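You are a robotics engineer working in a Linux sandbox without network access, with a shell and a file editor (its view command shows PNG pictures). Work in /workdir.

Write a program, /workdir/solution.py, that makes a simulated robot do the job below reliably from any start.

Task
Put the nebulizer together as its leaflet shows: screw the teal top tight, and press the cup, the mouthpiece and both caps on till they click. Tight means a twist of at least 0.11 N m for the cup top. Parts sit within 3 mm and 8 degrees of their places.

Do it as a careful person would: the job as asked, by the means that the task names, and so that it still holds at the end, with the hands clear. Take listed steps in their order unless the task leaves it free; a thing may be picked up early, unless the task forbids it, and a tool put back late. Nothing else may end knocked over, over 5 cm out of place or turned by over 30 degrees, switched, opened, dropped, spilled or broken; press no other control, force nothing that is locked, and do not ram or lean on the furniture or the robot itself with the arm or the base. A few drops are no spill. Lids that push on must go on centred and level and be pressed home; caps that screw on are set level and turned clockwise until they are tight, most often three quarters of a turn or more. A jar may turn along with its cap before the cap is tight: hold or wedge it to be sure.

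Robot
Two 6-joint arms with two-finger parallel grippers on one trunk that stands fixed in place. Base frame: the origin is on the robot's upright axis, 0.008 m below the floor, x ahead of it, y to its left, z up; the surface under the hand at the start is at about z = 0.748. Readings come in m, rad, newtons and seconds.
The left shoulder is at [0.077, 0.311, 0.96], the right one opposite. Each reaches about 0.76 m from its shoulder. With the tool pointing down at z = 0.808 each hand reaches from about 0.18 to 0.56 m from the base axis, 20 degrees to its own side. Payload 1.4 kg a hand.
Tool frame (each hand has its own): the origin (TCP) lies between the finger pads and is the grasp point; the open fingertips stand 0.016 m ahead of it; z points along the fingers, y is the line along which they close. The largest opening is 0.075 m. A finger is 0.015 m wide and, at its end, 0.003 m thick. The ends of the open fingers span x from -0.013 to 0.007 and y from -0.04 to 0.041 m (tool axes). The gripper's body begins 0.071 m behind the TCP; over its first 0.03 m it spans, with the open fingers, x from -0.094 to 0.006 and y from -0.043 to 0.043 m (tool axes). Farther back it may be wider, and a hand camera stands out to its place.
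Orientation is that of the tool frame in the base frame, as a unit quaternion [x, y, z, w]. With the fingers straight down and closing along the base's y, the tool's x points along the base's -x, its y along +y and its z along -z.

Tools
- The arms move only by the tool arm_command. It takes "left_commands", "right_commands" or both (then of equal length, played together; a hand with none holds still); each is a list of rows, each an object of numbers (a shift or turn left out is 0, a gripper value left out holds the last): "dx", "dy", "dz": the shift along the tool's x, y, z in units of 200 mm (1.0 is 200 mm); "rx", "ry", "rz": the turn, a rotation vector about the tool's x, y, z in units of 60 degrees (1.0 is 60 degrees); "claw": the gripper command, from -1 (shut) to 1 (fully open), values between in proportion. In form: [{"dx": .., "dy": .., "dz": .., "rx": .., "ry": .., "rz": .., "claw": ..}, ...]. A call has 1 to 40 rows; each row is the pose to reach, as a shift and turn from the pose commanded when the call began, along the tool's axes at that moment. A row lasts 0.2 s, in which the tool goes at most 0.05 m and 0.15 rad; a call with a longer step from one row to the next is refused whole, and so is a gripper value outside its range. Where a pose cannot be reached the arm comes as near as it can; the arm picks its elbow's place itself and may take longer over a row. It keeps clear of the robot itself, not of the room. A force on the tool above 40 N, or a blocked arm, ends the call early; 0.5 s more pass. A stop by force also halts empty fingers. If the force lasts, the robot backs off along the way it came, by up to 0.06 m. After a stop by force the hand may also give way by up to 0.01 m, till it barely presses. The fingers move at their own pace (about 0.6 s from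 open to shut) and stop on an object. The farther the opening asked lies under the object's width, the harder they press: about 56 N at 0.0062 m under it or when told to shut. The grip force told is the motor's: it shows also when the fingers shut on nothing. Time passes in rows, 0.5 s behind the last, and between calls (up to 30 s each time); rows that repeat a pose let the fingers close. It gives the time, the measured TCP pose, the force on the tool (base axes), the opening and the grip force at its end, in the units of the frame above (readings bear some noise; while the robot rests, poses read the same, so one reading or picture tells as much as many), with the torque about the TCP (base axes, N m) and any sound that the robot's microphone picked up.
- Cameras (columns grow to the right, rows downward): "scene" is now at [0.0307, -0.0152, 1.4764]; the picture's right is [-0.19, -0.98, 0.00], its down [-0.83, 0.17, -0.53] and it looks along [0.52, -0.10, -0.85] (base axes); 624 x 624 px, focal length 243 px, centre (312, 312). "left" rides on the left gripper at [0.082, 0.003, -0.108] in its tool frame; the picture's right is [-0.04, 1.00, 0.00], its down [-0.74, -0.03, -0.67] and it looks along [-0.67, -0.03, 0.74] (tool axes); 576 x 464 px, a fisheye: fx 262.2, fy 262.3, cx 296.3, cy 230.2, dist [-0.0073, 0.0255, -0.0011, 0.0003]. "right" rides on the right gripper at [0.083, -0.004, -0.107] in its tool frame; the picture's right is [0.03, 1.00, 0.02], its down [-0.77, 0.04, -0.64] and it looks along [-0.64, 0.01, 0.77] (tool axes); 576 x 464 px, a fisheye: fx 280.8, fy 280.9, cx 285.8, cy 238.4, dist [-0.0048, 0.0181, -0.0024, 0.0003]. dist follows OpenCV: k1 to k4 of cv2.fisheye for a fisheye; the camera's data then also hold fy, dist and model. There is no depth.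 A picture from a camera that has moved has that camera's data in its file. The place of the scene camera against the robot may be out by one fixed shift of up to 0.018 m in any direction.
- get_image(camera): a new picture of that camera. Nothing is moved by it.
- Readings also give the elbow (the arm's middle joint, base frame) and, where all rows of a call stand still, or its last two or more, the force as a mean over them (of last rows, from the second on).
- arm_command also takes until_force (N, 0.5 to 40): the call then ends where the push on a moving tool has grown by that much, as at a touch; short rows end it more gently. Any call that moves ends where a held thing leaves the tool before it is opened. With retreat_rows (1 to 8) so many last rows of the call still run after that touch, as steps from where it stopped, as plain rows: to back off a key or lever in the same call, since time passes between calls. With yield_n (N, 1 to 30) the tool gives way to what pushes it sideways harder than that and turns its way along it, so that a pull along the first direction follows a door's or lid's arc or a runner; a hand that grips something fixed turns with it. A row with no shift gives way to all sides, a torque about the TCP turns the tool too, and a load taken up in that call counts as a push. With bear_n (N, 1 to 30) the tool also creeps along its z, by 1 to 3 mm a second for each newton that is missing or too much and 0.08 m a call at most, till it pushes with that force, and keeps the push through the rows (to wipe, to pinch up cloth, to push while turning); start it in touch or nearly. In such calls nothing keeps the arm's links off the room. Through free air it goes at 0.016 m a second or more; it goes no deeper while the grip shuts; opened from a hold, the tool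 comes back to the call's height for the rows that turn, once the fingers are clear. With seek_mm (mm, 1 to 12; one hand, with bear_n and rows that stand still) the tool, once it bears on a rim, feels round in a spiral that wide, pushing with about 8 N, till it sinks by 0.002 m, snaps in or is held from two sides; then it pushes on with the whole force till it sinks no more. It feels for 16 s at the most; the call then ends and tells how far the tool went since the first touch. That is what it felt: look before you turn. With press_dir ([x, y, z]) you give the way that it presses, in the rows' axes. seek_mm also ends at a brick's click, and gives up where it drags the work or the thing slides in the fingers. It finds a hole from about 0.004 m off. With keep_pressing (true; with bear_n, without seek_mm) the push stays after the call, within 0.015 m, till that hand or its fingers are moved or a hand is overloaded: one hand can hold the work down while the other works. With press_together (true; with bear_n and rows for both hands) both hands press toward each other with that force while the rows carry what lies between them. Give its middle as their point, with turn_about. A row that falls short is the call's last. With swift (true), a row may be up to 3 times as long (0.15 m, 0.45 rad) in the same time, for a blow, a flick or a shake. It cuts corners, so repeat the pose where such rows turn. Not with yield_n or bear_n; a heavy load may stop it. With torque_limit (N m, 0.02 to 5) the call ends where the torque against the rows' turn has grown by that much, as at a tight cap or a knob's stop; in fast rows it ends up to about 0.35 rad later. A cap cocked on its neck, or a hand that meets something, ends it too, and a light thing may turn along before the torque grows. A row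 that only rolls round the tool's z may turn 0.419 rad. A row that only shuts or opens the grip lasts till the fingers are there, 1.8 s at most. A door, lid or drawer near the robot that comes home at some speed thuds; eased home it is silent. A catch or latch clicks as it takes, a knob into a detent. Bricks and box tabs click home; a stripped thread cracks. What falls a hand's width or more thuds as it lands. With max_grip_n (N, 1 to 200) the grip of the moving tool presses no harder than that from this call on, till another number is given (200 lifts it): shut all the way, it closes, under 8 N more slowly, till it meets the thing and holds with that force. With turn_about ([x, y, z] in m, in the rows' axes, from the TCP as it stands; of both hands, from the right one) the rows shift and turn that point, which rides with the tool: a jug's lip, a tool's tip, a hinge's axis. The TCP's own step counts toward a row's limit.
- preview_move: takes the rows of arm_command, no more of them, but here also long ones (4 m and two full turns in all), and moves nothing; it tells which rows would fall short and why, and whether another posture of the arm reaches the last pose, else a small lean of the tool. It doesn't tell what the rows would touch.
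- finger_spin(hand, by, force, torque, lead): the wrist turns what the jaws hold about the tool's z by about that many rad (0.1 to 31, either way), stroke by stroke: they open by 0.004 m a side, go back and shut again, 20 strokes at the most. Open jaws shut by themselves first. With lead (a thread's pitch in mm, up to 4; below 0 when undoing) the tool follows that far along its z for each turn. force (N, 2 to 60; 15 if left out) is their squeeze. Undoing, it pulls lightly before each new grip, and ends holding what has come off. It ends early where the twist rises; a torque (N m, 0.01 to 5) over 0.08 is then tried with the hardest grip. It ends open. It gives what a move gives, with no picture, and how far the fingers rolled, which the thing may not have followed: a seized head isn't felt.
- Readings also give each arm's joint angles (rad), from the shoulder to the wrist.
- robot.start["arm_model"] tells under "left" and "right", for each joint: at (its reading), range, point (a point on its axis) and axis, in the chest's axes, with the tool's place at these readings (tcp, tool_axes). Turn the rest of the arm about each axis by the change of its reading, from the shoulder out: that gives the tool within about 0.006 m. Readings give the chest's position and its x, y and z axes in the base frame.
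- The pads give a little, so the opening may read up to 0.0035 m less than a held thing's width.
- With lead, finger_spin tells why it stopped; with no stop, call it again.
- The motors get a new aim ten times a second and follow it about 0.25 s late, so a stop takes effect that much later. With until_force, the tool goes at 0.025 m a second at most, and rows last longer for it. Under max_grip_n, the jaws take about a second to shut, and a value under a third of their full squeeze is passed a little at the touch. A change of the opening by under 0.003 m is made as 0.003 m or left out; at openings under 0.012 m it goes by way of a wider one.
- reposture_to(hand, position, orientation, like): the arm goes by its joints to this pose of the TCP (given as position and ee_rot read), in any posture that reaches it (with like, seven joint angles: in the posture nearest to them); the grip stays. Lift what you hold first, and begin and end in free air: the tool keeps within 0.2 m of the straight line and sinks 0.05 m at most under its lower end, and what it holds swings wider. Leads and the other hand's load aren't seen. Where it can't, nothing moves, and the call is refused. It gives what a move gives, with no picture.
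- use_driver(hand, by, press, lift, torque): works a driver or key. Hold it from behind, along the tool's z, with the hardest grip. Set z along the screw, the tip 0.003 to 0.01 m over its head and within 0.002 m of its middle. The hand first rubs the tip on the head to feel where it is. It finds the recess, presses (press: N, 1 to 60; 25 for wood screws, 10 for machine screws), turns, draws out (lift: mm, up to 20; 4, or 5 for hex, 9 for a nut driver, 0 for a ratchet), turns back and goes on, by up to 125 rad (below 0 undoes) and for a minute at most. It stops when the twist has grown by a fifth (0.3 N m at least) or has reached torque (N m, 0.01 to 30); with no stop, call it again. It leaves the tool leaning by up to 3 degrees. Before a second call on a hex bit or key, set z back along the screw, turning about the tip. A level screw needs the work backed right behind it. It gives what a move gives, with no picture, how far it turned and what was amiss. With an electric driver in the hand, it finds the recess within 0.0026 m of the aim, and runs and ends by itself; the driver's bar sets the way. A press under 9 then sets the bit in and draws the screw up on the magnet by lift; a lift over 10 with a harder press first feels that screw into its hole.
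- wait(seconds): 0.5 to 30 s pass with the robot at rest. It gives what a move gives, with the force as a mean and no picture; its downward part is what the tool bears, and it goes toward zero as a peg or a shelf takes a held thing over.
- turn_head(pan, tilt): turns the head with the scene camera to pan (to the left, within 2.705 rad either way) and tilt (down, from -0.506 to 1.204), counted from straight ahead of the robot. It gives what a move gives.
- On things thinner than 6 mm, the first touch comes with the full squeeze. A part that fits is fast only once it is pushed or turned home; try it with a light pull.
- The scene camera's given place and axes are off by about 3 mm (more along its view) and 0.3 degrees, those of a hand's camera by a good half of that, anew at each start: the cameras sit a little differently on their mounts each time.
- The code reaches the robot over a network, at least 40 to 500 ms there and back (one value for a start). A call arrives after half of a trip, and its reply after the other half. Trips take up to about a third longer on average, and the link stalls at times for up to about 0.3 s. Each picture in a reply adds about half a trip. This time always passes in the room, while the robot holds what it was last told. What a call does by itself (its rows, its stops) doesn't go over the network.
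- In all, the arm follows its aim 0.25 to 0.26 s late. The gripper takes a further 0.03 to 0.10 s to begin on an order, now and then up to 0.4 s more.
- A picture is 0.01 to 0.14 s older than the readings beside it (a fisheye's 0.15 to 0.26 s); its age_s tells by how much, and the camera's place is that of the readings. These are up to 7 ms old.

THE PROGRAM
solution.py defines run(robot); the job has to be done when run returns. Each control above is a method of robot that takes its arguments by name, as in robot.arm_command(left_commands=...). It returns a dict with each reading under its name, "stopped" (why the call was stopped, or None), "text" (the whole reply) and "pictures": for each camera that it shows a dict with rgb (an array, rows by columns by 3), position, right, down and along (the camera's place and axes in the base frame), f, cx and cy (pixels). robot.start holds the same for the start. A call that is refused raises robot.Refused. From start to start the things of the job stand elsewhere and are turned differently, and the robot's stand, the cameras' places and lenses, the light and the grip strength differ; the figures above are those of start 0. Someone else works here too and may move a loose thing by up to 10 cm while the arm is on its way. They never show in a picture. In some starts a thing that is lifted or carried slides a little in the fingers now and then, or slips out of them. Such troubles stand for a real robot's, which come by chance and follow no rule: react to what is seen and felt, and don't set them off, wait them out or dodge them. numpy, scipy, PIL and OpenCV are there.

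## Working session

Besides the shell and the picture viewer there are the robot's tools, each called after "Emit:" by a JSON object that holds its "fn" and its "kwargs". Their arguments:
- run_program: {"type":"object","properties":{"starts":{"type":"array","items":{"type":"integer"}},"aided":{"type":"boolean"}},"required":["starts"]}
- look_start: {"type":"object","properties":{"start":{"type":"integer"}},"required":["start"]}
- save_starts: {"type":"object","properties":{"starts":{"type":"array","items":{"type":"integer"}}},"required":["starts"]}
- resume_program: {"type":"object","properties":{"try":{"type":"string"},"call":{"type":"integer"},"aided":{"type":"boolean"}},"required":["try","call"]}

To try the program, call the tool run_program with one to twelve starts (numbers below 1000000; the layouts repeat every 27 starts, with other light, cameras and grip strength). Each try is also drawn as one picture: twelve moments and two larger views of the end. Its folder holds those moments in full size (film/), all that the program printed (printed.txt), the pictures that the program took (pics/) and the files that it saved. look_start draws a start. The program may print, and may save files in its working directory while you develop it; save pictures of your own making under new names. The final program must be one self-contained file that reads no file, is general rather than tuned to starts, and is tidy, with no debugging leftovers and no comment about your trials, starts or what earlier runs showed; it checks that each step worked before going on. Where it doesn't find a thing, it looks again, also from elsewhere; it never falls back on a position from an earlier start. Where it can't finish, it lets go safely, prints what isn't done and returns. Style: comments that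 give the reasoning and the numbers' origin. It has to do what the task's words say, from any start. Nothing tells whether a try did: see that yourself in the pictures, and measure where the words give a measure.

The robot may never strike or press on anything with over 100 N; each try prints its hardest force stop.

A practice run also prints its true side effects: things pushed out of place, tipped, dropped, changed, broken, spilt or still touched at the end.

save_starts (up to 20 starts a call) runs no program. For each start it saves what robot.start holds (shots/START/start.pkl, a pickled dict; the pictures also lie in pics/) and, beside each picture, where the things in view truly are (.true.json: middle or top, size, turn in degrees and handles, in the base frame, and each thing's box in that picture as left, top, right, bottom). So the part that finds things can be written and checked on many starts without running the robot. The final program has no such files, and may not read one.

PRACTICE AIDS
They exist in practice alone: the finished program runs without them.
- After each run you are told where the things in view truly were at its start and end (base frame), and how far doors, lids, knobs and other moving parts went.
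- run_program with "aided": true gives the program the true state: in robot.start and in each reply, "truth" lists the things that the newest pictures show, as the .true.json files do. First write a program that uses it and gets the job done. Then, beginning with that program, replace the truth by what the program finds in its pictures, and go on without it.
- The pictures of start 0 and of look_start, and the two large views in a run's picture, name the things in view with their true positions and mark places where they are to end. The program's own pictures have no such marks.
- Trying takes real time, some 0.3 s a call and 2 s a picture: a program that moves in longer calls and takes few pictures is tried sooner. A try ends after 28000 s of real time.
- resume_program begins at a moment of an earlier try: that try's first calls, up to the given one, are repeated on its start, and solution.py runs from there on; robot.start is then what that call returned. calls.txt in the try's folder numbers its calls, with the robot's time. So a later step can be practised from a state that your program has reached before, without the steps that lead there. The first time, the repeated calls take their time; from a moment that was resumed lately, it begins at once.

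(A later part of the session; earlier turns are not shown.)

```bash
cd /workdir; cat src/e_bench.py src/f_moves.py src/g_survey.py
```

```text
# -------------------------------------------------------- what is on the table

TABLE = 0.748
STEADY = (1.5, 1.5, 1.5, 0.2, 0.2, 0.2)      # what calibration leaves of a tool's error
PLATE_BLUE = (-0.4, 0.25, -0.2)


class Bench:
    """The arms' calibration and the places of all things, kept up by pictures.

    A Kalman filter holds both arms' errors, then the compressor's x, y and turn,
    and the scale of the set. Its frame is fixed to the work: the table is at
    TABLE and the compressor starts where the head sees it. How high and where
    the robot really stands against them is measured as an error of its arms."""

    def __init__(self, robot):
        self.robot = robot
        self.arms = [Arm(robot, "left"), Arm(robot, "right")]
        self.state = np.r_[np.zeros(2 * len(Arm.ERRORS) + 3), 1]
        self.spread = np.diag(np.r_[Arm.ERRORS, Arm.ERRORS, 0, 0, 0, 0.05] ** 2)
        about_work = shift(0.55) @ rz(2 * DEG) @ shift(-0.55)
        for doubt in (shift(x=0.012), shift(y=0.012), shift(z=0.01), about_work):
            both = np.r_[np.ravel([np.r_[np.zeros(18), twist(inv(arm.base) @ doubt @ arm.base), np.zeros(6)]
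                                   for arm in self.arms]), np.zeros(4)]
            self.spread += np.outer(both, both)
        self.scale, self.solids, self.things = 0.0, {}, {}
        self.compressor = self.things["compressor"] = Thing("compressor", None, Link(np.eye(4)))
        self.adopt()

    def other(self, arm):
        return self.arms[arm is self.arms[0]]

    def all_but(self, *names):
        return [thing for thing in self.things.values() if thing.name not in names]

    def adopt(self):
        """Hand the filter's state on to the arms and the things."""
        for arm, errors in zip(self.arms, self.state[:-4].reshape(2, -1)):
            arm.correct_by(errors)
        self.compressor.link.prior = shift(*self.state[-4:-2], TABLE) @ rz(self.state[-2])
        if abs(self.state[-1] - self.scale) > 0.001:
            self.scale = self.state[-1]
            self.solids = {"compressor": compressor_solid(self.scale)}
            self.solids.update(dict.fromkeys(TRAYS, tray_solid(self.scale)))
            self.solids.update({name: stands_solid(name, self.scale) for name in STANDS})
            self.solids.update({name: part_solid(kind, self.scale) for name, kind in KINDS.items()})
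            for thing in self.all_but() + [arm.held for arm in self.arms if arm.held]:
                thing.solid = self.solids[thing.name]

    def loosen(self, metres):
        """Allow for the compressor having slid by about that much."""
        for k, sigma in ((-4, metres), (-3, metres), (-2, metres / 0.1)):
            self.spread[k, k] += sigma ** 2

    def picture(self, arm):
        """A new view of a hand's camera, placed by the calibration."""
        view = View(self.robot.get_image(camera=arm.side)["pictures"][arm.side])
        view.arm, view.read, view.grey = arm, arm.read, arm.grey
        view.tool = Link(arm.pose, give=STEADY)
        view.link = Link(arm.mount, view.tool)
        other = self.other(arm)
        view.blockers = [(Thing(arm.side, arm.shape(arm.opening, camera=False), view.tool), 1.0 * MM),
                         (Thing(other.side, other.shape(other.opening), Link(other.pose)), 2.0 * MM)]
        return view

    def check_mount(self, arm):
        """The camera sits some millimetres off its told place: measure it on the fingers."""
        view = self.picture(arm)
        fingers = [Thing(sign, Solid(finger_loft(sign), creases_above=1), Link(shift(y=sign * arm.opening / 2), view.tool))
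                   for sign in (1, -1)]
        view.link = Link(arm.mount, view.tool, (1.5, 1.5, 2.5, 0.15, 0.15, 0.15))
        view.blockers = [(Thing("rail", Hulls([box((-96, 8), (-70, 70), (-80, -46)) * MM]), view.tool), 0)]
        snap(view.link, [view], fingers, fingers, 20)
        refine([view.link], [view], fingers, fingers)
        if min(line.support() for line in outlines([view], fingers, fingers)) > 0.5:
            arm.mount = view.link.local

    def mismatch(self, view, state, seen):
        """The tool by the filter's state against the tool as seen on the compressor."""
        seen = frame(seen[:3, :3], seen[:3, 3] * state[-1])
        tool = shift(*state[-4:-2], TABLE) @ rz(state[-2]) @ seen @ inv(view.arm.mount)
        return twist(inv(tool) @ view.arm.true(view.read, state[:-4].reshape(2, -1)[self.arms.index(view.arm)]))

    def linearise(self, view, state, seen):
        miss = self.mismatch(view, state, seen)
        return miss, np.array([self.mismatch(view, state + 1e-6 * step, seen) - miss
                               for step in np.eye(len(state))]).T / 1e-6

    def camera_on_compressor(self, view):
        seen = inv(self.compressor.pose) @ view.link.pose
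        return frame(seen[:3, :3], seen[:3, 3] / self.scale)

    def fit_on_compressor(self, view, start, give):
        """Shift the view until the compressor fits; returns the support and the tool's pose."""
        tool, target, others = view.tool, [self.compressor], self.all_but()
        steady, tool.prior, tool.give = tool.give, start, give
        snap(tool, [view], target, others, 14)
        tool.settle()
        tool.give = 6 * steady
        information = refine([tool], [view], target, others, (5, 4, 3, 2, 1.5)) / np.outer(tool.give, tool.give)
        tool.settle()
        tool.give = steady
        return Outline(view, self.compressor, others).support(), tool.pose, information

    def compressor_fits(self, view, expected):
        """Fits of the compressor: first where it is expected, then farther afield."""
        yield self.fit_on_compressor(view, expected, 2 * view.tool.give)
        here = self.compressor.pose
        rests = [shift(z=TABLE) @ rz(self.state[-2] + turn * DEG) for turn in range(-40, 41, 4)]
        # Before calibration, scale, table and arm together can make it look 15 % off in size.
        for farther in (0,) if view.arm.calibrated else (0, 0.07, -0.07, 0.14, -0.14):
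            view.tool.prior = start = shift(*farther * (expected @ view.arm.mount - here)[:3, 3]) @ expected
            for pose in search(self.compressor.solid, None, rests, [view], here[:2, 3], 0.14, 4 * MM, (), keep=4):
                yield self.fit_on_compressor(view, here @ inv(pose) @ start, 4 * view.tool.give)

    def register(self, view):
        """Calibrate on the compressor in this view. True if that worked, False
        if it is not to be found, None if too little of it can show."""
        tool, share = view.tool, Outline(view, self.compressor, self.all_but()).share
        # A part of the outline will do to follow it, but not to find it.
        if share < (0.3 if view.arm.calibrated else 0.75):
            return None
        fits = []
        for fit in self.compressor_fits(view, tool.pose):
            fits.append(fit)
            if fit[0] > 0.62 or share < 0.6:
                break
        support, tool.prior, information = max(fits, key=lambda fit: fit[0])
        if support > 0.55:
            noise = inv(information + np.eye(6)) + np.diag(tool.give ** 2)
            seen, state = self.camera_on_compressor(view), self.state
            for turn in range(3):
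                miss, slope = self.linearise(view, state, seen)
                # Six standard deviations off: somebody has moved the compressor.
                if turn == 0 and miss @ inv(slope @ self.spread @ slope.T + noise) @ miss > 60:
                    self.loosen(0.05)
                gain = self.spread @ slope.T @ inv(slope @ self.spread @ slope.T + noise)
                state = self.state + gain @ (slope @ (state - self.state) - miss)
            self.state, self.spread = state, self.spread - gain @ slope @ self.spread
            self.adopt()
            view.arm.calibrated = True
        tool.prior = view.arm.true(view.read)
        return support > 0.55

    def spot_compressor(self):
        """Find the compressor from the head, which is good to about 12 mm."""
        view = View(self.robot.get_image(camera="scene")["pictures"]["scene"])
        solid, best = self.solids["compressor"], (0.0, None)
        rests = [shift(z=TABLE) @ rz(turn * DEG) for turn in range(0, 360, 6)]
        for pose in search(solid, PLATE_BLUE, rests, [view], (0.52, 0), 0.4, 5 * MM, (), keep=8):
            thing = Thing("compressor", solid, Link(pose, give=(8, 8, 0, 0, 0, 3)))
            # Moving the camera along its line of sight stands in for the unknown scale.
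            sight = thing.middle - view.told[:3, 3]
            zoom = Link(shift(*view.told[:3, 3]) @ rz(bearing(sight)) @ ry(angle_between(sight, UP)), give=(0, 0, 50, 0, 0, 0))
            view.link = Link(inv(zoom.pose) @ view.told, zoom)
            refine([thing.link, zoom], [view], [thing], (), (4, 3, 2, 2))
            plate = at_height(grid((0, 0), 40, 10).reshape(-1, 2) * [1.8, 1], PLATE)
            sockets = np.array([FILTER_SOCKET + (72,), VIAL_SOCKET + (72,), CUP_SOCKET + (75,)])
            blue, ringed = (likeness(view.tints(view.project(carry(thing.pose, points * self.scale * MM))), PLATE_BLUE).mean()
                            for points in (plate, sockets))
            best = max(best, (Outline(view, thing).support() * min(1, 5 * blue) * (1 - 0.3 * ringed / (blue + 1e-6)), thing.pose),
                       key=lambda pair: pair[0])
        if best[0] > 0.3:
            self.state[-4:-1] = *best[1][:2, 3], bearing(best[1][:2, 0])
            self.loosen(0.015 * any(arm.calibrated for arm in self.arms))
            self.adopt()
        return best[0] > 0.3

    def floor_at(self, point):
        """The height of what a part at this point would rest on."""
        tops = [(tray, (85, 75), FLOOR) for tray in TRAYS] + [("compressor", (88, 58), PLATE)]
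        return TABLE + self.scale * MM * max(
            [top for name, half, top in tops if name in self.things
             and (abs(carry(inv(self.things[name].pose), point)[:2]) < np.array(half) * self.scale * MM).all()], default=0)

    def rests(self, name, tilts, floor):
        """The poses in which a part lies at these tilts, its middle over the origin."""
        solid, poses = self.solids[name], []
        for tilt in tilts:
            laid = ry(tilt * DEG)
            laid = shift(*-carry(laid, solid.middle)[:2], floor - carry(laid, solid.corners)[:, 2].min()) @ laid
            round_about = not KINDS[name].spout and tilt % 180 == 0
            poses += [rz(turn * DEG) @ laid for turn in range(0, 1 if round_about else 360, 10)]
        return poses

    def fitted(self, name, pose, views, give, reaches=(4, 3, 2, 1.5)):
        """A thing moved from this pose to fit the views."""
        thing = Thing(name, self.solids[name], Link(pose))
        refine([thing.hinge(give)], views, [thing], self.all_but(), reaches)
        thing.fix()
        return thing

    def evidence(self, thing, views):
        """The edges' support for a thing, lessened where its colour is wrong
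        or little of it shows."""
        lines = outlines(views, [thing], self.all_but())
        if not lines:
            return 0.0
        shares = np.array([line.share for line in lines])
        if thing.name not in KINDS:
            return shares @ [line.support() for line in lines] / (shares.sum() + 0.1)
        support = shares @ [line.salience() for line in lines] / (shares.sum() + 0.1 * len(views))
        tints = np.vstack([line.view.tints((line.pixels - 3 * line.across)[line.rim]) for line in lines])
        return support * min(1, 0.3 + 1.5 * likeness(tints, KINDS[thing.name].colour).sum() / (len(tints) + 1))

    def find_tray(self, name, views, centre):
        """Find the tray near a point; its floor then serves as the camera's grey."""
        rests = [shift(z=TABLE) @ rz(turn * DEG) for turn in range(0, 180, 4)]
        found = [self.fitted(name, pose, views, (5, 5, 1.5, 0, 0, 3))
                 for pose in search(self.solids[name], None, rests, views, centre, 0.18, 4 * MM, [self.compressor], keep=4)
                 if norm((pose - self.compressor.pose)[:2, 3]) > 0.12]
        tray = max(found, key=lambda thing: self.evidence(thing, views), default=None)
        if tray is None or self.evidence(tray, views) < 0.4:
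            return None
        self.things[tray.name] = tray
        floor = carry(tray.pose, at_height(grid((0, 0), 0.06, 0.008).reshape(-1, 2), FLOOR * MM))
        for view in views:
            colours = sample(view.smooth, view.project(floor[view.shows(floor, self.all_but())]))
            if len(colours) > 30:
                view.grey = view.arm.grey = np.log(np.median(colours, 0) + 10)
        return tray

    def align(self, views, things):
        """Take out what calibration leaves, so that the views agree on these things."""
        pivots = [thing.hinge((3, 3, 1, 0.2, 0.2, 3) if thing.name in TRAYS else (3, 3, 1, 2, 2, 5)) for thing in things]
        parts = [thing for thing in things if thing.name not in TRAYS]
        for view in views:
            # A tray's rim is four close edges: too easy to snap to the wrong one.
            snap(view.tool, [view], parts + [self.compressor], self.all_but(), 8)
        refine(pivots + [view.tool for view in views], views, things + [self.compressor], self.all_but())
        for thing in things:
            thing.fix()


# ------------------------------------------------------------- getting about

ROOM = 0.018        # kept around a travelling hand, which trails its command by up to 10 mm


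class Mover(Bench):
    """Moves the hands among the things, and to where their cameras see."""

    def obstacles(self, *but):
        return np.vstack([carry(thing.pose, thing.solid.skin) for thing in self.all_but(*but)])

    def clearance(self, arm, pose, opening, cloud, held=None, most=ROOM):
        """The room around a hand and what it holds, counted up to most."""
        gap = most
        for solid, place in [(arm.shape(opening), pose)] + ([(held.solid, pose @ held.pose)] if held else []):
            x, _, z = carry(place, solid.corners).T
            # The shelf that carries the arms ends at x = 0.16, its top at z = 0.9.
            gap = min(solid.gap(carry(inv(place), cloud), gap), z.min() - TABLE, np.maximum(x - 0.16, z - 0.9).min())
        return gap

    def route(self, arm, goal, opening):
        """The lowest way to a pose that keeps its room: up, across and down."""
        other, start = self.other(arm), arm.pose
        cloud = np.vstack([self.obstacles(), other.skin(other.pose, other.opening)])

        def room(pose):
            return min(self.clearance(arm, pose, width, cloud, arm.held) for width in {opening, arm.opening})

        def climb(end, top):
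            heights = np.arange(top, end[2, 3] + 0.01, -0.025)[::-1]
            poses = [end] + [arm.within_reach(shift(z=height - end[2, 3]) @ end) for height in heights]
            return [arm.joints(pose) for pose in poses if pose is not None]

        ends = [(end[:3, 3], room(end)) for end in (start, goal)]
        best = (np.inf, None)
        for top in min(start[2, 3], goal[2, 3]) + np.arange(0, 0.33, 0.025):
            joints = climb(start, top) + climb(goal, top)[::-1]
            way = [arm.pose_of(q) for a, b in zip(joints, joints[1:])
                   for q in np.linspace(a, b, 2 + int(abs((b - a) * [1, 1, 0.7, 0.6, 0.6, 0.4]).max() / 0.025))[1:]]
            # Near its ends a way cannot have more room than they do.
            lack = max(min(ROOM, *(gap - 2 * MM + 0.25 * norm(pose[:2, 3] - at[:2]) for at, gap in ends)) - room(pose)
                       for pose in way)
            best = min(best, (lack, way), key=lambda pair: pair[0])
            if lack < 0.5 * MM:
                break
        if best[0] > 10 * MM:
            raise Trouble(f"the {arm.side} hand has no free way")
        return best[1][::-2][::-1]

    def travel(self, arm, goal, opening=None):
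        if norm((goal - arm.pose)[:2, 3]) > 0.03:
            arm.trim = np.eye(4)
        way = self.route(arm, goal, arm.opening if opening is None else opening)
        arm.play([arm.reading_for(pose) for pose in way + way[-1:]], opening)

    def withdraw(self, arm):
        """Draw a hand out from among things: upward, backward or between, whichever has most room."""
        cloud, here = self.obstacles(), arm.pose

        def room(way):
            poses = [shift(*share * way) @ here for share in (0.15, 0.3, 0.5, 0.75, 1)]
            gaps = [self.clearance(arm, pose, arm.opening, cloud, arm.held) for pose in poses]
            return min(gaps) + 0.1 * np.mean(gaps) - (arm.ease(poses[-1]) < 0.05)

        ways = [0.05 * unit(up * UP - (1 - up) * here[:3, 2]) for up in ((1,) if arm.held else (1, 0.5, 0))]
        arm.play([shift(*max(ways, key=room)) @ arm.sent], pace=0.25)

    def viewpoint(self, arm, points, heading, slope, distance, beside=None):
        """A tool pose from which the camera sees the points, as nearly as can be
        along this heading, down this slope and from this far. beside is the pose
        that the other hand will have."""
        other, lens, middle = self.other(arm), arm.lens, points.mean(0)
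        beside = other.pose if beside is None else beside
        things = self.obstacles()
        hands = np.vstack([other.skin(pose, WIDEST) for pose in (beside, other.pose)])
        options = sorted(itertools.product(range(-60, 61, 15), (0, -10, 10, 20, -20), (1, 1.15, 1.3, 1.5, 1.8),
                                           (27, 18, 35), (0, -15, 15, -30, 30)), key=self.detour)
        best = (np.inf, None)
        for option in options:
            if self.detour(option) > best[0]:
                break
            swing, steeper, farther, below, aside = option
            along = attitude(heading + swing * DEG, np.pi / 2 - slope - steeper * DEG)
            # The camera looks 42 degrees higher than the fingers point.
            pose = rz(aside * DEG) @ along @ ry((42 - below) * DEG)
            pose[:3, 3] = middle - distance * farther * along[:3, 2] - pose[:3, :3] @ arm.mount[:3, 3]
            if arm.ease(pose) < 0.15:
                continue
            lens.link = Link(pose @ arm.mount)
            lens.blockers = [(Thing(arm.side, arm.shape(WIDEST, camera=False), Link(pose)), 3 * MM),
                             (Thing(other.side, other.shape(other.opening), Link(beside)), 0)]
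            cost = self.detour(option) + 6 * (1 - lens.shows(points).mean())
            if (cost < best[0] and self.clearance(arm, pose, WIDEST, things, most=0.04) > 0.035
                    and self.clearance(arm, pose, WIDEST, hands, most=0.04) > 0.035):
                best = (cost, pose)
        if best[1] is None:
            raise Trouble(f"the {arm.side} camera cannot get a view")
        return best[1]

    @staticmethod
    def detour(option):
        swing, steeper, farther, below, aside = option
        return abs(swing) / 40 + abs(steeper) / 30 + 2 * (farther - 1) + abs(below - 27) / 60 + abs(aside) / 100

    def look(self, arm):
        view = self.picture(arm)
        view.registered = self.register(view)
        return view

    def look_at(self, arm, points, heading, slope, distance):
        self.travel(arm, self.viewpoint(arm, points, heading, slope, distance), WIDEST)
        return self.look(arm)

    def facing(self, arm, point):
        return bearing(point[:2] - arm.base[:2, 3])

    def parking(self, arm):
        return shift(0.26, -0.42 * arm.mirror, 0.98) @ attitude(0, 0)

    def park(self, arm):
        if norm((arm.pose - self.parking(arm))[:3, 3]) > 0.05:
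            self.travel(arm, self.parking(arm))

    def calibrate(self, arm, postures=4):
        """Look at the compressor in differing postures; True if most of the looks found it."""
        views = []
        for swing, slope, distance in ((0, 40, 0.33), (-35, 35, 0.26), (35, 45, 0.26), (0, 25, 0.33))[:postures]:
            points = carry(self.compressor.pose, self.compressor.solid.skin[::40])
            views.append(self.look_at(arm, points, self.facing(arm, points.mean(0)) + swing * DEG, slope * DEG, distance))
        return 2 * sum(view.registered is True for view in views) > postures

    def overview(self, arm, centre, radius, swings):
        """Views of a patch of the table from several sides."""
        self.park(self.other(arm))
        points = at_height(grid(centre, radius, radius / 3).reshape(-1, 2), TABLE + 0.02)
        return [self.look_at(arm, points, self.facing(arm, centre) + swing * DEG, 55 * DEG, 0.17 + 1.2 * radius)
                for swing in swings]


# ------------------------------------------------------------ finding the parts

# Evidence: parts score 0.2 to 0.6, look-alikes up to 0.22, bare places under 0.1.
GONE, FOUND, SURE = 0.12, 0.19, 0.26
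SPAN = 0.18         # how far around the middle of its views a search goes
SPINS = [rz(turn * DEG) for turn in range(0, 360, 15)]


class Surveyor(Mover):
    """Finds the trays and the loose parts."""

    def mounted(self, name):
        return name in self.things and self.things[name].link.hangs_on(self.compressor.link)

    def home(self, name, roughly=False):
        """Where a part belongs, on what takes it as last measured; roughly, before it is pressed."""
        kind = KINDS[name]
        pose = self.compressor.pose @ shift(*np.r_[kind.socket, kind.seat + roughly * kind.bind] * self.scale * MM)
        if kind.onto:
            under = self.things[kind.onto]
            pose[:2, 3] = carry(under.pose, UP * under.solid.high[2])[:2]
        return pose

    def loose_near(self, centre):
        return [thing for thing in self.all_but(*STANDS)
                if not self.mounted(thing.name) and norm(thing.middle[:2] - centre) < SPAN]

    def find_stands(self, tray, views):
        """Which ring and peg the tray has, and which way round it lies."""
        def score(thing):
            hidden = 1 - np.mean([Outline(view, thing, self.all_but()).share for view in views])
            lines = outlines(views, [thing], self.all_but())
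            return sum(line.share * line.salience() for line in lines) / len(views) + 0.15 * hidden

        stands = max((Thing(name, self.solids[name], Link(tray.pose @ rz(turn))) for name in STANDS for turn in (0, np.pi)
                      if name not in self.things), key=score)
        self.things[stands.name] = stands

    def guesses(self, name, views, centre, level):
        """Rough poses of a part near the centre, standing or lying at about this level (mm)."""
        solid, floor = self.solids[name], TABLE + level * self.scale * MM
        if level == PLATE:
            for sunk, spin in itertools.product((0, 4, 8), SPINS if KINDS[name].spout else SPINS[:1]):
                yield shift(z=-sunk * MM) @ self.home(name, roughly=True) @ spin
        for tilts in ((0,), KINDS[name].rests):
            for pose in search(solid, KINDS[name].colour, self.rests(name, tilts, floor), views, centre, SPAN,
                               2.5 * MM, self.all_but(name, *STANDS), keep=8):
                yield shift(z=self.floor_at(carry(pose, solid.middle)) - floor) @ pose

    def assessed(self, name, pose, views, centre, closely):
        """A part fitted from this pose, with its evidence. That counts less at
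        the edge of the views, and nothing where the part would be inside another."""
        part = self.fitted(name, pose, views, (3, 3, 1, 2, 2, 5))
        if closely:
            follow(part.hinge((2.5, 2.5, 1, 2, 2, 3)), views, part, self.all_but(), 8)
            part.fix()
        if all(part.solid.gap(carry(inv(part.pose) @ other.pose, other.solid.skin), 0) > -4.5 * MM
               for other in self.all_but(name, *TRAYS, *STANDS)):
            part.evidence = self.evidence(part, views) - 0.8 * max(0, norm(part.middle[:2] - centre) - 0.12)
        return part

    def take_stock(self, names, views, centre, levels=(FLOOR,)):
        """Look for these parts, and keep what beats an earlier find. The clearest
        goes first: it helps to align the views for the pale ones."""
        found = [self.assessed(name, pose, views, centre, False) for name in names for level in levels
                 for pose in self.guesses(name, views, centre, level)]
        while True:
            found = [part for name in names for part in
                     sorted((part for part in found if part.name == name), key=lambda part: -part.evidence)[:5]]
            found = [self.assessed(part.name, part.pose, views, centre, True) for part in found if part.evidence > GONE / 2]
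            best = max(found, key=lambda part: part.evidence, default=None)
            if best is None or best.evidence < FOUND:
                return
            found = [part for part in found if part.name != best.name]
            dbg('find', best.name, best.evidence, best.middle * 1e3, round(best.pose[2, 2], 1))
            if best.name not in self.things or best.evidence > self.things[best.name].evidence:
                self.things[best.name] = best
                self.align(views, self.loose_near(centre))

    def doubtful(self, name):
        return name not in self.things or not (self.mounted(name) or self.things[name].evidence >= SURE)

    def survey_side(self, arm):
        """Find the tray on this arm's side of the compressor anew, and the parts on and about it."""
        name = arm.side + " tray"
        centre = self.compressor.pose[:2, 3] + [-0.04, -0.24 * arm.mirror]
        if name in self.things:
            centre = self.things[name].pose[:2, 3]
            self.things = {key: thing for key, thing in self.things.items()
                           if self.mounted(key) or norm(thing.middle[:2] - centre) > SPAN}
        views = self.overview(arm, centre, 0.12, (0,))
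        tray = self.find_tray(name, views, centre)
        centre = tray.pose[:2, 3] if tray else centre
        views += self.overview(arm, centre, 0.08, (-40, 0, 40))
        if tray:
            self.align(views, [tray])
        self.take_stock([part for part in KINDS if not self.mounted(part)], views, centre)
        if tray:
            self.find_stands(tray, views)

    def locate(self, name, last):
        """Look for a part near where it was last known, and then all over the table."""
        self.things.pop(name, None)
        for arm in self.arms:
            tray = self.things.get(arm.side + " tray")
            if tray is None or norm(tray.middle[:2] - last) < 0.13:
                self.survey_side(arm)
        first = self.things[name].middle[:2] if name in self.things else last
        patches = sorted(itertools.product((0.36, 0.55), (-0.42, -0.21, 0, 0.21, 0.42)), key=lambda patch: norm(patch - last))
        for k, centre in enumerate(np.array([first] + patches)):
            if not self.doubtful(name) or (k == 1 and name in self.things and norm(self.things[name].middle[:2] - first) < 0.03):
                break
            views = self.overview(self.arms[int(centre[1] < 0)], centre, 0.09, (-40, 0, 40))
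            self.align(views, [thing for thing in self.loose_near(centre) if thing.name != name])
            self.take_stock([name], views, centre, (FLOOR, PLATE))
        if name not in self.things:
            raise Trouble(f"the {name} is not to be found")

    def find_compressor(self, arm, postures):
        """Measure the compressor with a hand; the head tells where to look if need be."""
        if any(each.calibrated for each in self.arms) and self.calibrate(arm, postures):
            return
        for pan in (0.0, 0.3, -0.3):
            for each in self.arms:
                self.park(each)
            self.robot.turn_head(pan=pan, tilt=0.9)
            if self.spot_compressor() and self.calibrate(arm, postures):
                return
        raise Trouble("the compressor is not to be found")

    def survey(self):
        for arm in self.arms:
            arm.reposture(self.parking(arm))
            self.check_mount(arm)
        for arm in self.arms:
            self.park(self.other(arm))
            self.find_compressor(arm, 4)
            self.survey_side(arm)
```

```bash
cd /workdir; cat src/h_plans.py src/i_hands.py src/j_fit.py
```

```text
# ------------------------------------------------------------ choosing a grasp

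SPREAD = 0.016      # the fingers pass a part this much wider than it is
RELEASE = 0.008     # and open this much wider to let go


@dataclass
class Hold:
    """One way to hold a part."""
    arm: Arm
    pinch: np.ndarray   # on the part's axis between the pads, with y along their closing line
    pitch: float        # of the fingers against that axis
    width: float        # of the part there
    cost: float
    roughly: bool = False   # fit to set the part in its place, but not to make it fast

    @property
    def grasp(self):
        """The tool in the part's axes. The part's axis runs through the middle
        of the pads and leaves them at the fingertips."""
        return self.pinch @ attitude(0, self.pitch) @ shift((1 + 4 * np.sin(self.pitch)) * MM, 0, -7 * MM)


class Planner(Surveyor):
    """Weighs all grasps of both hands by reach, room and hold."""

    def holds(self, arm, name):
        """Each height and pitch at which the pads get a fair hold."""
        for radius, low, high in np.array(KINDS[name].grips) * self.scale * MM:
            wall = np.outer(np.arange(low, high, 0.5 * MM), UP)
            for height, pitch in itertools.product(np.arange(low + 3.5 * MM, high + 6 * MM, 2.5 * MM), range(-175, 176, 7)):
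                hold = Hold(arm, shift(z=height), pitch * DEG, 2 * radius, 0.0)
                x, _, z = carry(inv(hold.grasp), wall).T / MM
                touching = 0.5 * np.sum((abs(z) < 15) & (x < 6) & (x > 0.75 * z - 17))
                if touching >= 4:
                    yield replace(hold, cost=12 / touching)

    def awkwardness(self, arm, pose, lift, opening, cloud):
        """A cost that grows as things near the hand, and as the joints near
        their ends at this pose or when lifted from it."""
        ease = min(arm.ease(pose), arm.ease(shift(z=lift) @ pose)) if pose[2, 2] < 0 else 0
        if ease < 0.1:
            return np.inf
        gap = self.clearance(arm, pose, opening, cloud, most=8 * MM)
        if gap < 1 * MM:
            return np.inf
        return 0.25 / min(ease, 0.6) + 4 * MM / gap + 0.3 * abs(arm.joints(pose)[5]) + 2 * (1 + pose[2, 2])

    def putting(self, name, hold, grasp, target, cloud):
        """The cost of arriving at a target, for each spin."""
        lift = KINDS[name].entry * MM + 0.035
        return np.array([self.awkwardness(hold.arm, target @ spin @ grasp, lift, hold.width + RELEASE, cloud) for spin in SPINS])

    def snagging(self, name, hold, grasp):
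        """A cost for fingers that shut close to a wider piece of the part: they would turn it."""
        skin = self.solids[name].skin
        wider = skin[norm(skin[:, :2], axis=1) > hold.width / 2 + 0.7 * MM]
        gap = hold.arm.shape(hold.width).gap(carry(inv(grasp), wider), 6 * MM)
        return 3 * MM / gap if gap > 1 * MM else np.inf

    def leeway(self, name, roughly):
        """The spins by which a part may arrive turned: any for a round part, and
        up to a quarter turn for the mouthpiece if it is to be taken anew there."""
        return range(24) if not KINDS[name].spout else range(-6, 7) if roughly else [0]

    def plan(self, name, pose, target, roughly=False):
        """The best hold to take a part from a pose to a target, or None."""
        cloud, best = self.obstacles(name), None
        near = [cloud[norm(cloud - end[:3, 3], axis=1) < 0.22] for end in (pose, target)]
        for hold in itertools.chain(*(self.holds(arm, name) for arm in self.arms)):
            grasp = hold.grasp
            taking = np.array([self.awkwardness(hold.arm, pose @ spin @ grasp, 0.06, hold.width + SPREAD, near[0]) for spin in SPINS])
            for k in np.flatnonzero(taking < np.inf):
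                taking[k] += hold.cost + self.snagging(name, hold, SPINS[k] @ grasp)
            least = best.cost if best else np.inf
            if taking.min() < least:
                putting = self.putting(name, hold, grasp, target, near[1])
                costs = taking + np.min([np.roll(putting, k) for k in self.leeway(name, roughly)], 0)
                if costs.min() < least:
                    best = replace(hold, pinch=SPINS[costs.argmin()] @ hold.pinch, cost=costs.min(), roughly=roughly)
        return best

    def best_spin(self, arm, target):
        """How the held part is best turned about its axis at a target."""
        name = arm.held.name
        costs = self.putting(name, arm.hold, inv(arm.held.pose), target, self.obstacles())
        best = min(self.leeway(name, arm.hold.roughly), key=lambda k: costs[k])
        return SPINS[best] if costs[best] < np.inf else None

    def plan_home(self, name, pose):
        """A part that lies can only be held sidelong, which is no hold to press
        or screw with. It is set in its place first and then taken from above."""
        roughly = pose[2, 2] < 0.8
        return self.plan(name, pose, self.home(name, roughly), roughly)

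    def lay_bys(self, name, arm):
        """Poses in which a part can rest on a bare place of the table near an arm."""
        cloud = self.obstacles(name)[:, :2]
        spot = max(itertools.product(np.arange(0.33, 0.5, 0.02), np.arange(-0.4, 0.4, 0.02)),
                   key=lambda at: min(norm(cloud - at, axis=1).min(), 0.11) - 0.1 * abs(at[1] + 0.1 * arm.mirror))
        # The mouthpiece and the cup stand too shakily.
        tilts = [tilt for tilt in (0,) * (KINDS[name].height < 50) + KINDS[name].rests if tilt != 180]
        return [shift(*spot) @ rest for tilt in tilts for rest in self.rests(name, [tilt], TABLE)[::4]]

    def plan_detour(self, name):
        """(cost, hold, pose) to put a part down so that it can be taken home from there."""
        part, ways = self.things[name], [(np.inf, None, None)]
        for between in self.lay_bys(name, self.arms[int(part.middle[1] < 0)]):
            first = self.plan(name, part.pose, between)
            second = first and self.plan_home(name, between)
            if second:
                ways.append((max(first.cost, second.cost) + 0.3 * min(first.cost, second.cost), first, between))
        return min(ways, key=lambda way: way[0])


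# ------------------------------------------------------- taking and leaving parts

IN_HAND = np.array([2, 0.4, 2, 1, 4, 5])        # the pads leave a part free to slide and pitch, and to roll
AT_REST = np.array([1.5, 1.5, 0.5, 1, 1, 3])
MOUNTED = np.array([0.5, 0.5, 1.5, 1, 1, 3])


class Handler(Planner):
    """Takes parts, measures them and lets them down."""

    def measure(self, arm, part, watched=False, slack=1):
        """Fit the hand and a part to a new picture, and to one of the other hand
        if that is watching. Returns the evidence for the part."""
        views = [self.picture(each) for each in (arm, self.other(arm))[:1 + watched]]
        local, at_home = part.link.local, watched or self.mounted(part.name)
        spun = [1] * 5 + [bool(KINDS[part.name].spout)]
        if part is arm.held:
            pivot = Link(local @ arm.hold.pinch, views[0].tool, IN_HAND * spun * [slack, 1, slack, 1, slack, slack])
        else:
            pivot = Link(shift(*carry(local, part.solid.middle)), part.link.parent, MOUNTED * spun if at_home else AT_REST)
        twin = Thing(part.name, part.solid, Link(inv(pivot.local) @ local, pivot))
        others = self.all_but(part.name) + [twin]
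        marks = [thing for thing in self.all_but(part.name, *TRAYS)
                 if (self.mounted(thing.name) if at_home else norm(thing.middle - twin.middle) < 0.3)]
        for view in views:
            view.tool.give = 2 * view.tool.give
            standing = marks + [twin] * (part is not arm.held)
            snap(view.tool, [view], standing, others, 16)
            refine([view.tool], [view], standing, others)
        line = Outline(views[-1], self.compressor, others)
        if line.share > 0.3 and line.support() < 0.4:
            raise Trouble("the compressor is no longer where it was")
        if watched:
            views[1].blockers[1][0].link = views[0].tool
        follow(pivot, views, twin, others, 12 * slack + 4)
        refine([view.tool for view in views] + [pivot] + [thing.link for thing in marks if thing.link.give.any()],
               views, marks + [twin], others)
        part.link.settle()
        part.link.prior = pivot.local @ twin.link.local
        for view in views:
            view.arm.trim = view.tool.pose @ inv(view.arm.true(view.read))
        dbg('ms', np.array([self.evidence(twin, [v]) for v in views] + [line.support()]), *[(v.tool.moved[:3] * 3).round(1) for v in views], (pivot.moved * pivot.give / np.repeat([MM, DEG], 3)).round(1), own(twin, self), tru(part.name, self))
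        draw(views, [twin] + marks, others, twin)
        return self.evidence(twin, views)

    def track(self, arm, watched=False):
        """Measure the held part, and search wider if it has slid in the fingers."""
        part = arm.held
        if self.measure(arm, part, watched) < FOUND and self.measure(arm, part, watched, slack=3) < GONE:
            raise Trouble(f"the {part.name} is not to be made out in the fingers")

    def shut_on(self, hold, part, newtons):
        arm = hold.arm
        arm.hold = hold
        arm.grip(newtons)
        dbg('grip', arm.opening * 1e3, hold.width * 1e3, LOG.log[-1][2][arm.side + '_gripper_force'])
        # The foam filter gives a quarter of its width.
        if not 0.55 * hold.width < arm.opening < hold.width + 2.5 * MM:
            raise Missing(f"the fingers missed the {part.name}")

    def take_hold(self, hold, part, newtons):
        """Come down on a part from above, looking at it on the way, and grip it."""
        arm = hold.arm
        above = carry(part.pose, part.solid.skin)[:, 2].max() + 0.03 - (part.pose @ hold.grasp)[2, 3]
        self.park(self.other(arm))
        self.travel(arm, shift(z=above) @ part.pose @ hold.grasp, hold.width + SPREAD)
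        for shares in ((0.6, 0.3, 0), (0,)):
            if self.measure(arm, part) < GONE:
                raise Missing(f"the {part.name} is no longer where it was")
            for share in shares:
                arm.settle(shift(z=share * above) @ part.pose @ hold.grasp, (1.2 + share) * MM, (1.2 + 10 * share) * MM)
        self.shut_on(hold, part, newtons)

    def pick(self, hold, part):
        arm = hold.arm
        self.take_hold(hold, part, KINDS[part.name].squeeze)
        # The pads have brought the part's axis into their middle plane.
        pinch = inv(arm.pose) @ part.pose @ hold.pinch
        pinch = shift(pinch[0, 3], 0, pinch[2, 3]) @ ry(np.arctan2(pinch[0, 2], pinch[2, 2]))
        part.link = Link(pinch @ inv(hold.pinch))
        arm.held = self.things.pop(part.name)
        self.withdraw(arm)
        self.track(arm)

    def lower(self, arm, goal, entry, enough):
        """Let the held part down toward a goal, past a rim at entry above it.
        Where it stays higher than enough, rub it about with a push of a few
        newtons until it drops in."""
        stalled, rubs = 0.0, 0
        for _ in range(40):
            miss = arm.miss(goal)
            height = -miss[2]
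            if height < 1.5 * MM or (stalled > 8 * MM and (height < enough or rubs == 3)):
                break
            if stalled > 8 * MM:
                rubs, step = rubs + 1, 0.0
                turns = np.linspace(0, 6 * np.pi, 30)
                circles = (1.5 + rubs) * MM * np.sin(turns / 6)[:, None] * np.c_[np.cos(turns), np.sin(turns)]
                arm.play([arm.sidestep(miss[:2] + circle) for circle in circles])
            else:
                near_rim = abs(height - entry - 1.5 * MM) < 2.5 * MM
                step = 0.0 if near_rim and norm(miss[:2]) > 1.0 * MM else 2 * MM if height > entry - 3 * MM else min(4 * MM, height)
                arm.play([shift(z=-step) @ arm.sidestep(0.7 * miss[:2] * (norm(miss[:2]) > 0.4 * MM))])
            stalled = max(0.0, stalled + step - 1.3 * (height + arm.miss(goal)[2]))
        dbg('lowered', _, 'rubs', rubs, 'stalled', stalled * 1e3, arm.miss(goal) * 1e3, tru(arm.held.name, self))

    def let_go(self, arm):
        arm.held = arm.hold = None
        arm.open(arm.opening + RELEASE + 4 * MM)
        self.withdraw(arm)

    def set_down(self, arm, poses):
        """Put the held part on the table, in the first of these poses that the hand reaches."""
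        part = arm.held
        for pose in poses:
            spin = self.best_spin(arm, pose)
            if spin is not None:
                self.park(self.other(arm))
                self.travel(arm, shift(z=0.03) @ pose @ spin @ inv(part.pose))
                self.measure(arm, part)
                # Aim 5 mm too low, so that it is the table that ends the move.
                self.lower(arm, shift(z=-5 * MM) @ pose @ spin @ inv(part.pose), -0.01, 0.05)
                part.link, part.evidence = Link(arm.pose @ part.pose), 0.0
                self.things[part.name] = part
                return self.let_go(arm)
        raise Trouble(f"the {part.name} cannot be put down")


# ---------------------------------------------------------------- fitting parts

LEAD = 3 * MM       # of the cup's thread, which takes two turns and a half
TIGHT_SEAT = 110.6  # the height in mm of the cup top's foot when it is tight
TWIST = 0.14        # N m beyond the joints' friction: a quarter over the 0.11 that is asked
# Grip times width. The pads slip at about 0.6 of it, 0.33 N m, which spares the thread.
SCREW_GRIP = 0.55


class Fitter(Handler):
    """Puts the parts in their places and makes them fast."""

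    def offset(self, part, pose):
        """How far a part at this pose is from home: sideways, upward, and turned."""
        at = inv(self.home(part.name)) @ pose
        turn = norm(twist(at)[3:]) if KINDS[part.name].spout else angle_between(at[:3, 2], UP)
        return norm(at[:2, 3]), at[2, 3], turn

    def mount(self, part, pose):
        """Count a part as sitting on the compressor from now on."""
        part.link = Link(inv(self.compressor.pose) @ pose, self.compressor.link, MOUNTED)
        self.things[part.name] = part

    def post_watcher(self, arm, tool, point):
        """Have the other hand look at a point across this hand's own line of sight."""
        watcher = self.other(arm)
        facing, sight = self.facing(watcher, point), bearing(point[:2] - (tool @ arm.mount)[:2, 3])
        swing = min((wrap(sight + side * 80 * DEG - facing) for side in (1, -1)), key=abs)
        points = point + box((-0.025, 0.025), (-0.025, 0.025), (-0.03, 0, 0.02))
        before = self.compressor.pose
        self.travel(watcher, self.viewpoint(watcher, points, facing + swing, 20 * DEG, 0.22, tool), WIDEST)
        if self.look(watcher).registered is False or norm((self.compressor.pose - before)[:2, 3]) > 0.01:
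            raise Trouble("the compressor is no longer where it was")

    def insert(self, arm, spin):
        """Carry the held part over its place, line it up and let it down. The fingers stay on it."""
        part, kind = arm.held, KINDS[arm.held.name]
        entry = kind.entry * self.scale * MM

        def tool_at(height):
            return shift(z=height) @ self.home(part.name) @ spin @ inv(part.pose)

        self.post_watcher(arm, tool_at(entry), self.home(part.name)[:3, 3] + entry * UP)
        self.track(arm)
        self.travel(arm, tool_at(entry + 0.025))
        for height, across in ((0.012, 1.5), (0.005, 0.8)):
            self.track(arm, watched=True)
            arm.settle(tool_at(entry + height), across * MM, 2.5 * MM)
        self.track(arm, watched=True)
        enough = min(kind.bind * self.scale + 3, (kind.bind + kind.entry) * self.scale / 2) * MM
        arm.heard = ""
        self.lower(arm, tool_at(0), entry, enough)
        self.measure(arm, part, watched=True)
        aside, above, turn = self.offset(part, arm.pose @ part.pose @ inv(spin))
        if "snap" not in arm.heard and (aside > 2.5 * MM or above > enough + 1 * MM or turn > 7 * DEG):
            raise Trouble(f"the {part.name} has not gone into its place")
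        self.mount(part, shift(z=max(above, 0)) @ self.home(part.name) @ spin)
        arm.held = None

    def press(self, arm, part):
        """Push harder and harder until it clicks. A fit takes up to 25 N, and
        the joints' friction swallows about a sixth of the push."""
        rest = arm.sent
        for _ in range(7):
            if "snap" in arm.heard:
                break
            arm.play([arm.pushing(5, carry(inv(arm.pose), part.pose[:3, 3]))] * 2, pace=0.25)
            dbg('p', _ * 5 + 5, (arm.read - rest)[:3, 3] * 1e3, arm.force)
        arm.play([rest], pace=0.5)
        part.link.prior[2, 3] = KINDS[part.name].seat * self.scale * MM
        return "snap" in arm.heard

    def swing_range(self, hold, top):
        """How far the hand can swing about the cup's axis, clockwise and the other way."""
        cloud = self.obstacles(*(name for name, kind in KINDS.items() if kind.socket == CUP_SOCKET))

        def free(angle):
            pose = top.pose @ rz(angle) @ hold.grasp
            return hold.arm.ease(pose) > 0.2 and self.clearance(hold.arm, pose, hold.width + SPREAD, cloud) > 0.012

        return [max(itertools.takewhile(free, way * np.arange(0, 76, 5) * DEG), key=abs, default=0.0) for way in (-1, 1)]

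    def swing_of(self, hold, top):
        return bearing((inv(top.pose) @ hold.arm.pose @ inv(hold.grasp))[:2, 0])

    def stroke(self, hold, top, end):
        """Turn the gripped top until the hand is swung to end or the twist stops it.
        Returns the angle turned, and whether it was stopped."""
        arm, start, stopped = hold.arm, self.swing_of(hold, top), False
        angles = np.linspace(0, end - start, 2 + int(abs(end - start) / (4 * DEG)))[1:]
        # 4 mm too low bears on the thread with about 2 N.
        arc = [shift(z=-4 * MM) @ arm.reading_for(about(top.pose[:3, 3], rz(angle)) @ arm.pose) for angle in angles]
        try:
            arm.play(arc + arc[-1:], torque_limit=TWIST)
        except Stopped:
            stopped = True
        angle = self.swing_of(hold, top) - start
        top.link.prior = shift(z=LEAD * angle / (2 * np.pi)) @ top.link.prior
        dbg('stroke', start / DEG, angle / DEG, stopped, 'T', arm.torque, 'F', arm.force, 'w', arm.opening * 1e3)
        return angle, stopped

    def regrip(self, hold, top, swing):
        """Open, swing the hand back about the top, measure both and grip again."""
        arm = hold.arm
        arm.open(hold.width + SPREAD)
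        dbg('opened', twist(inv(arm.sent) @ arm.read) * np.repeat([1e3, 1 / DEG], 3))
        arc = [arm.reading_for(shift(z=3 * MM) @ top.pose @ rz(angle) @ hold.grasp)
               for angle in np.linspace(self.swing_of(hold, top), swing, 25)]
        arm.play(arc + arc[-1:])
        dbg('swung', twist(inv(arm.sent) @ arm.read) * np.repeat([1e3, 1 / DEG], 3))
        if self.measure(arm, top) < GONE:
            raise Missing(f"the {top.name} is no longer where it was")
        arm.settle(top.pose @ rz(swing) @ hold.grasp, 1.5 * MM, 1.5 * MM)
        self.shut_on(hold, top, SCREW_GRIP / hold.width)

    def screw(self, arm, top):
        """Turn the top clockwise, stroke by stroke, until the twist stops two
        strokes in a row. The hand cannot reach it straight from above, so it
        swings about the cup's axis instead of its own."""
        hold, total, stops = arm.hold, 0.0, 0
        self.park(self.other(arm))
        last, first = self.swing_range(hold, top)
        self.shut_on(hold, top, SCREW_GRIP / hold.width)
        for _ in range(40):
            angle, stopped = self.stroke(hold, top, last)
            total, stops = total - angle, stops + 1 if stopped else 0
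            if (stops > 1 and -angle < 30 * DEG) or total > 9 * np.pi:
                break
            self.regrip(hold, top, first)
        if stops and top.link.local[2, 3] < (TIGHT_SEAT * self.scale + 2.5) * MM:
            return
        # Stiff too high up, it is cocked on its thread: take it off for a new start.
        total = 2 * np.pi * ((KINDS[top.name].seat * self.scale * MM - top.link.local[2, 3]) / LEAD + 0.4)
        for _ in range(int(total / max(first - last, 0.5)) + 1):
            self.regrip(hold, top, last)
            self.stroke(hold, top, first)
        top.fix()
        raise Trouble(f"the {top.name} has not run down its thread")
```

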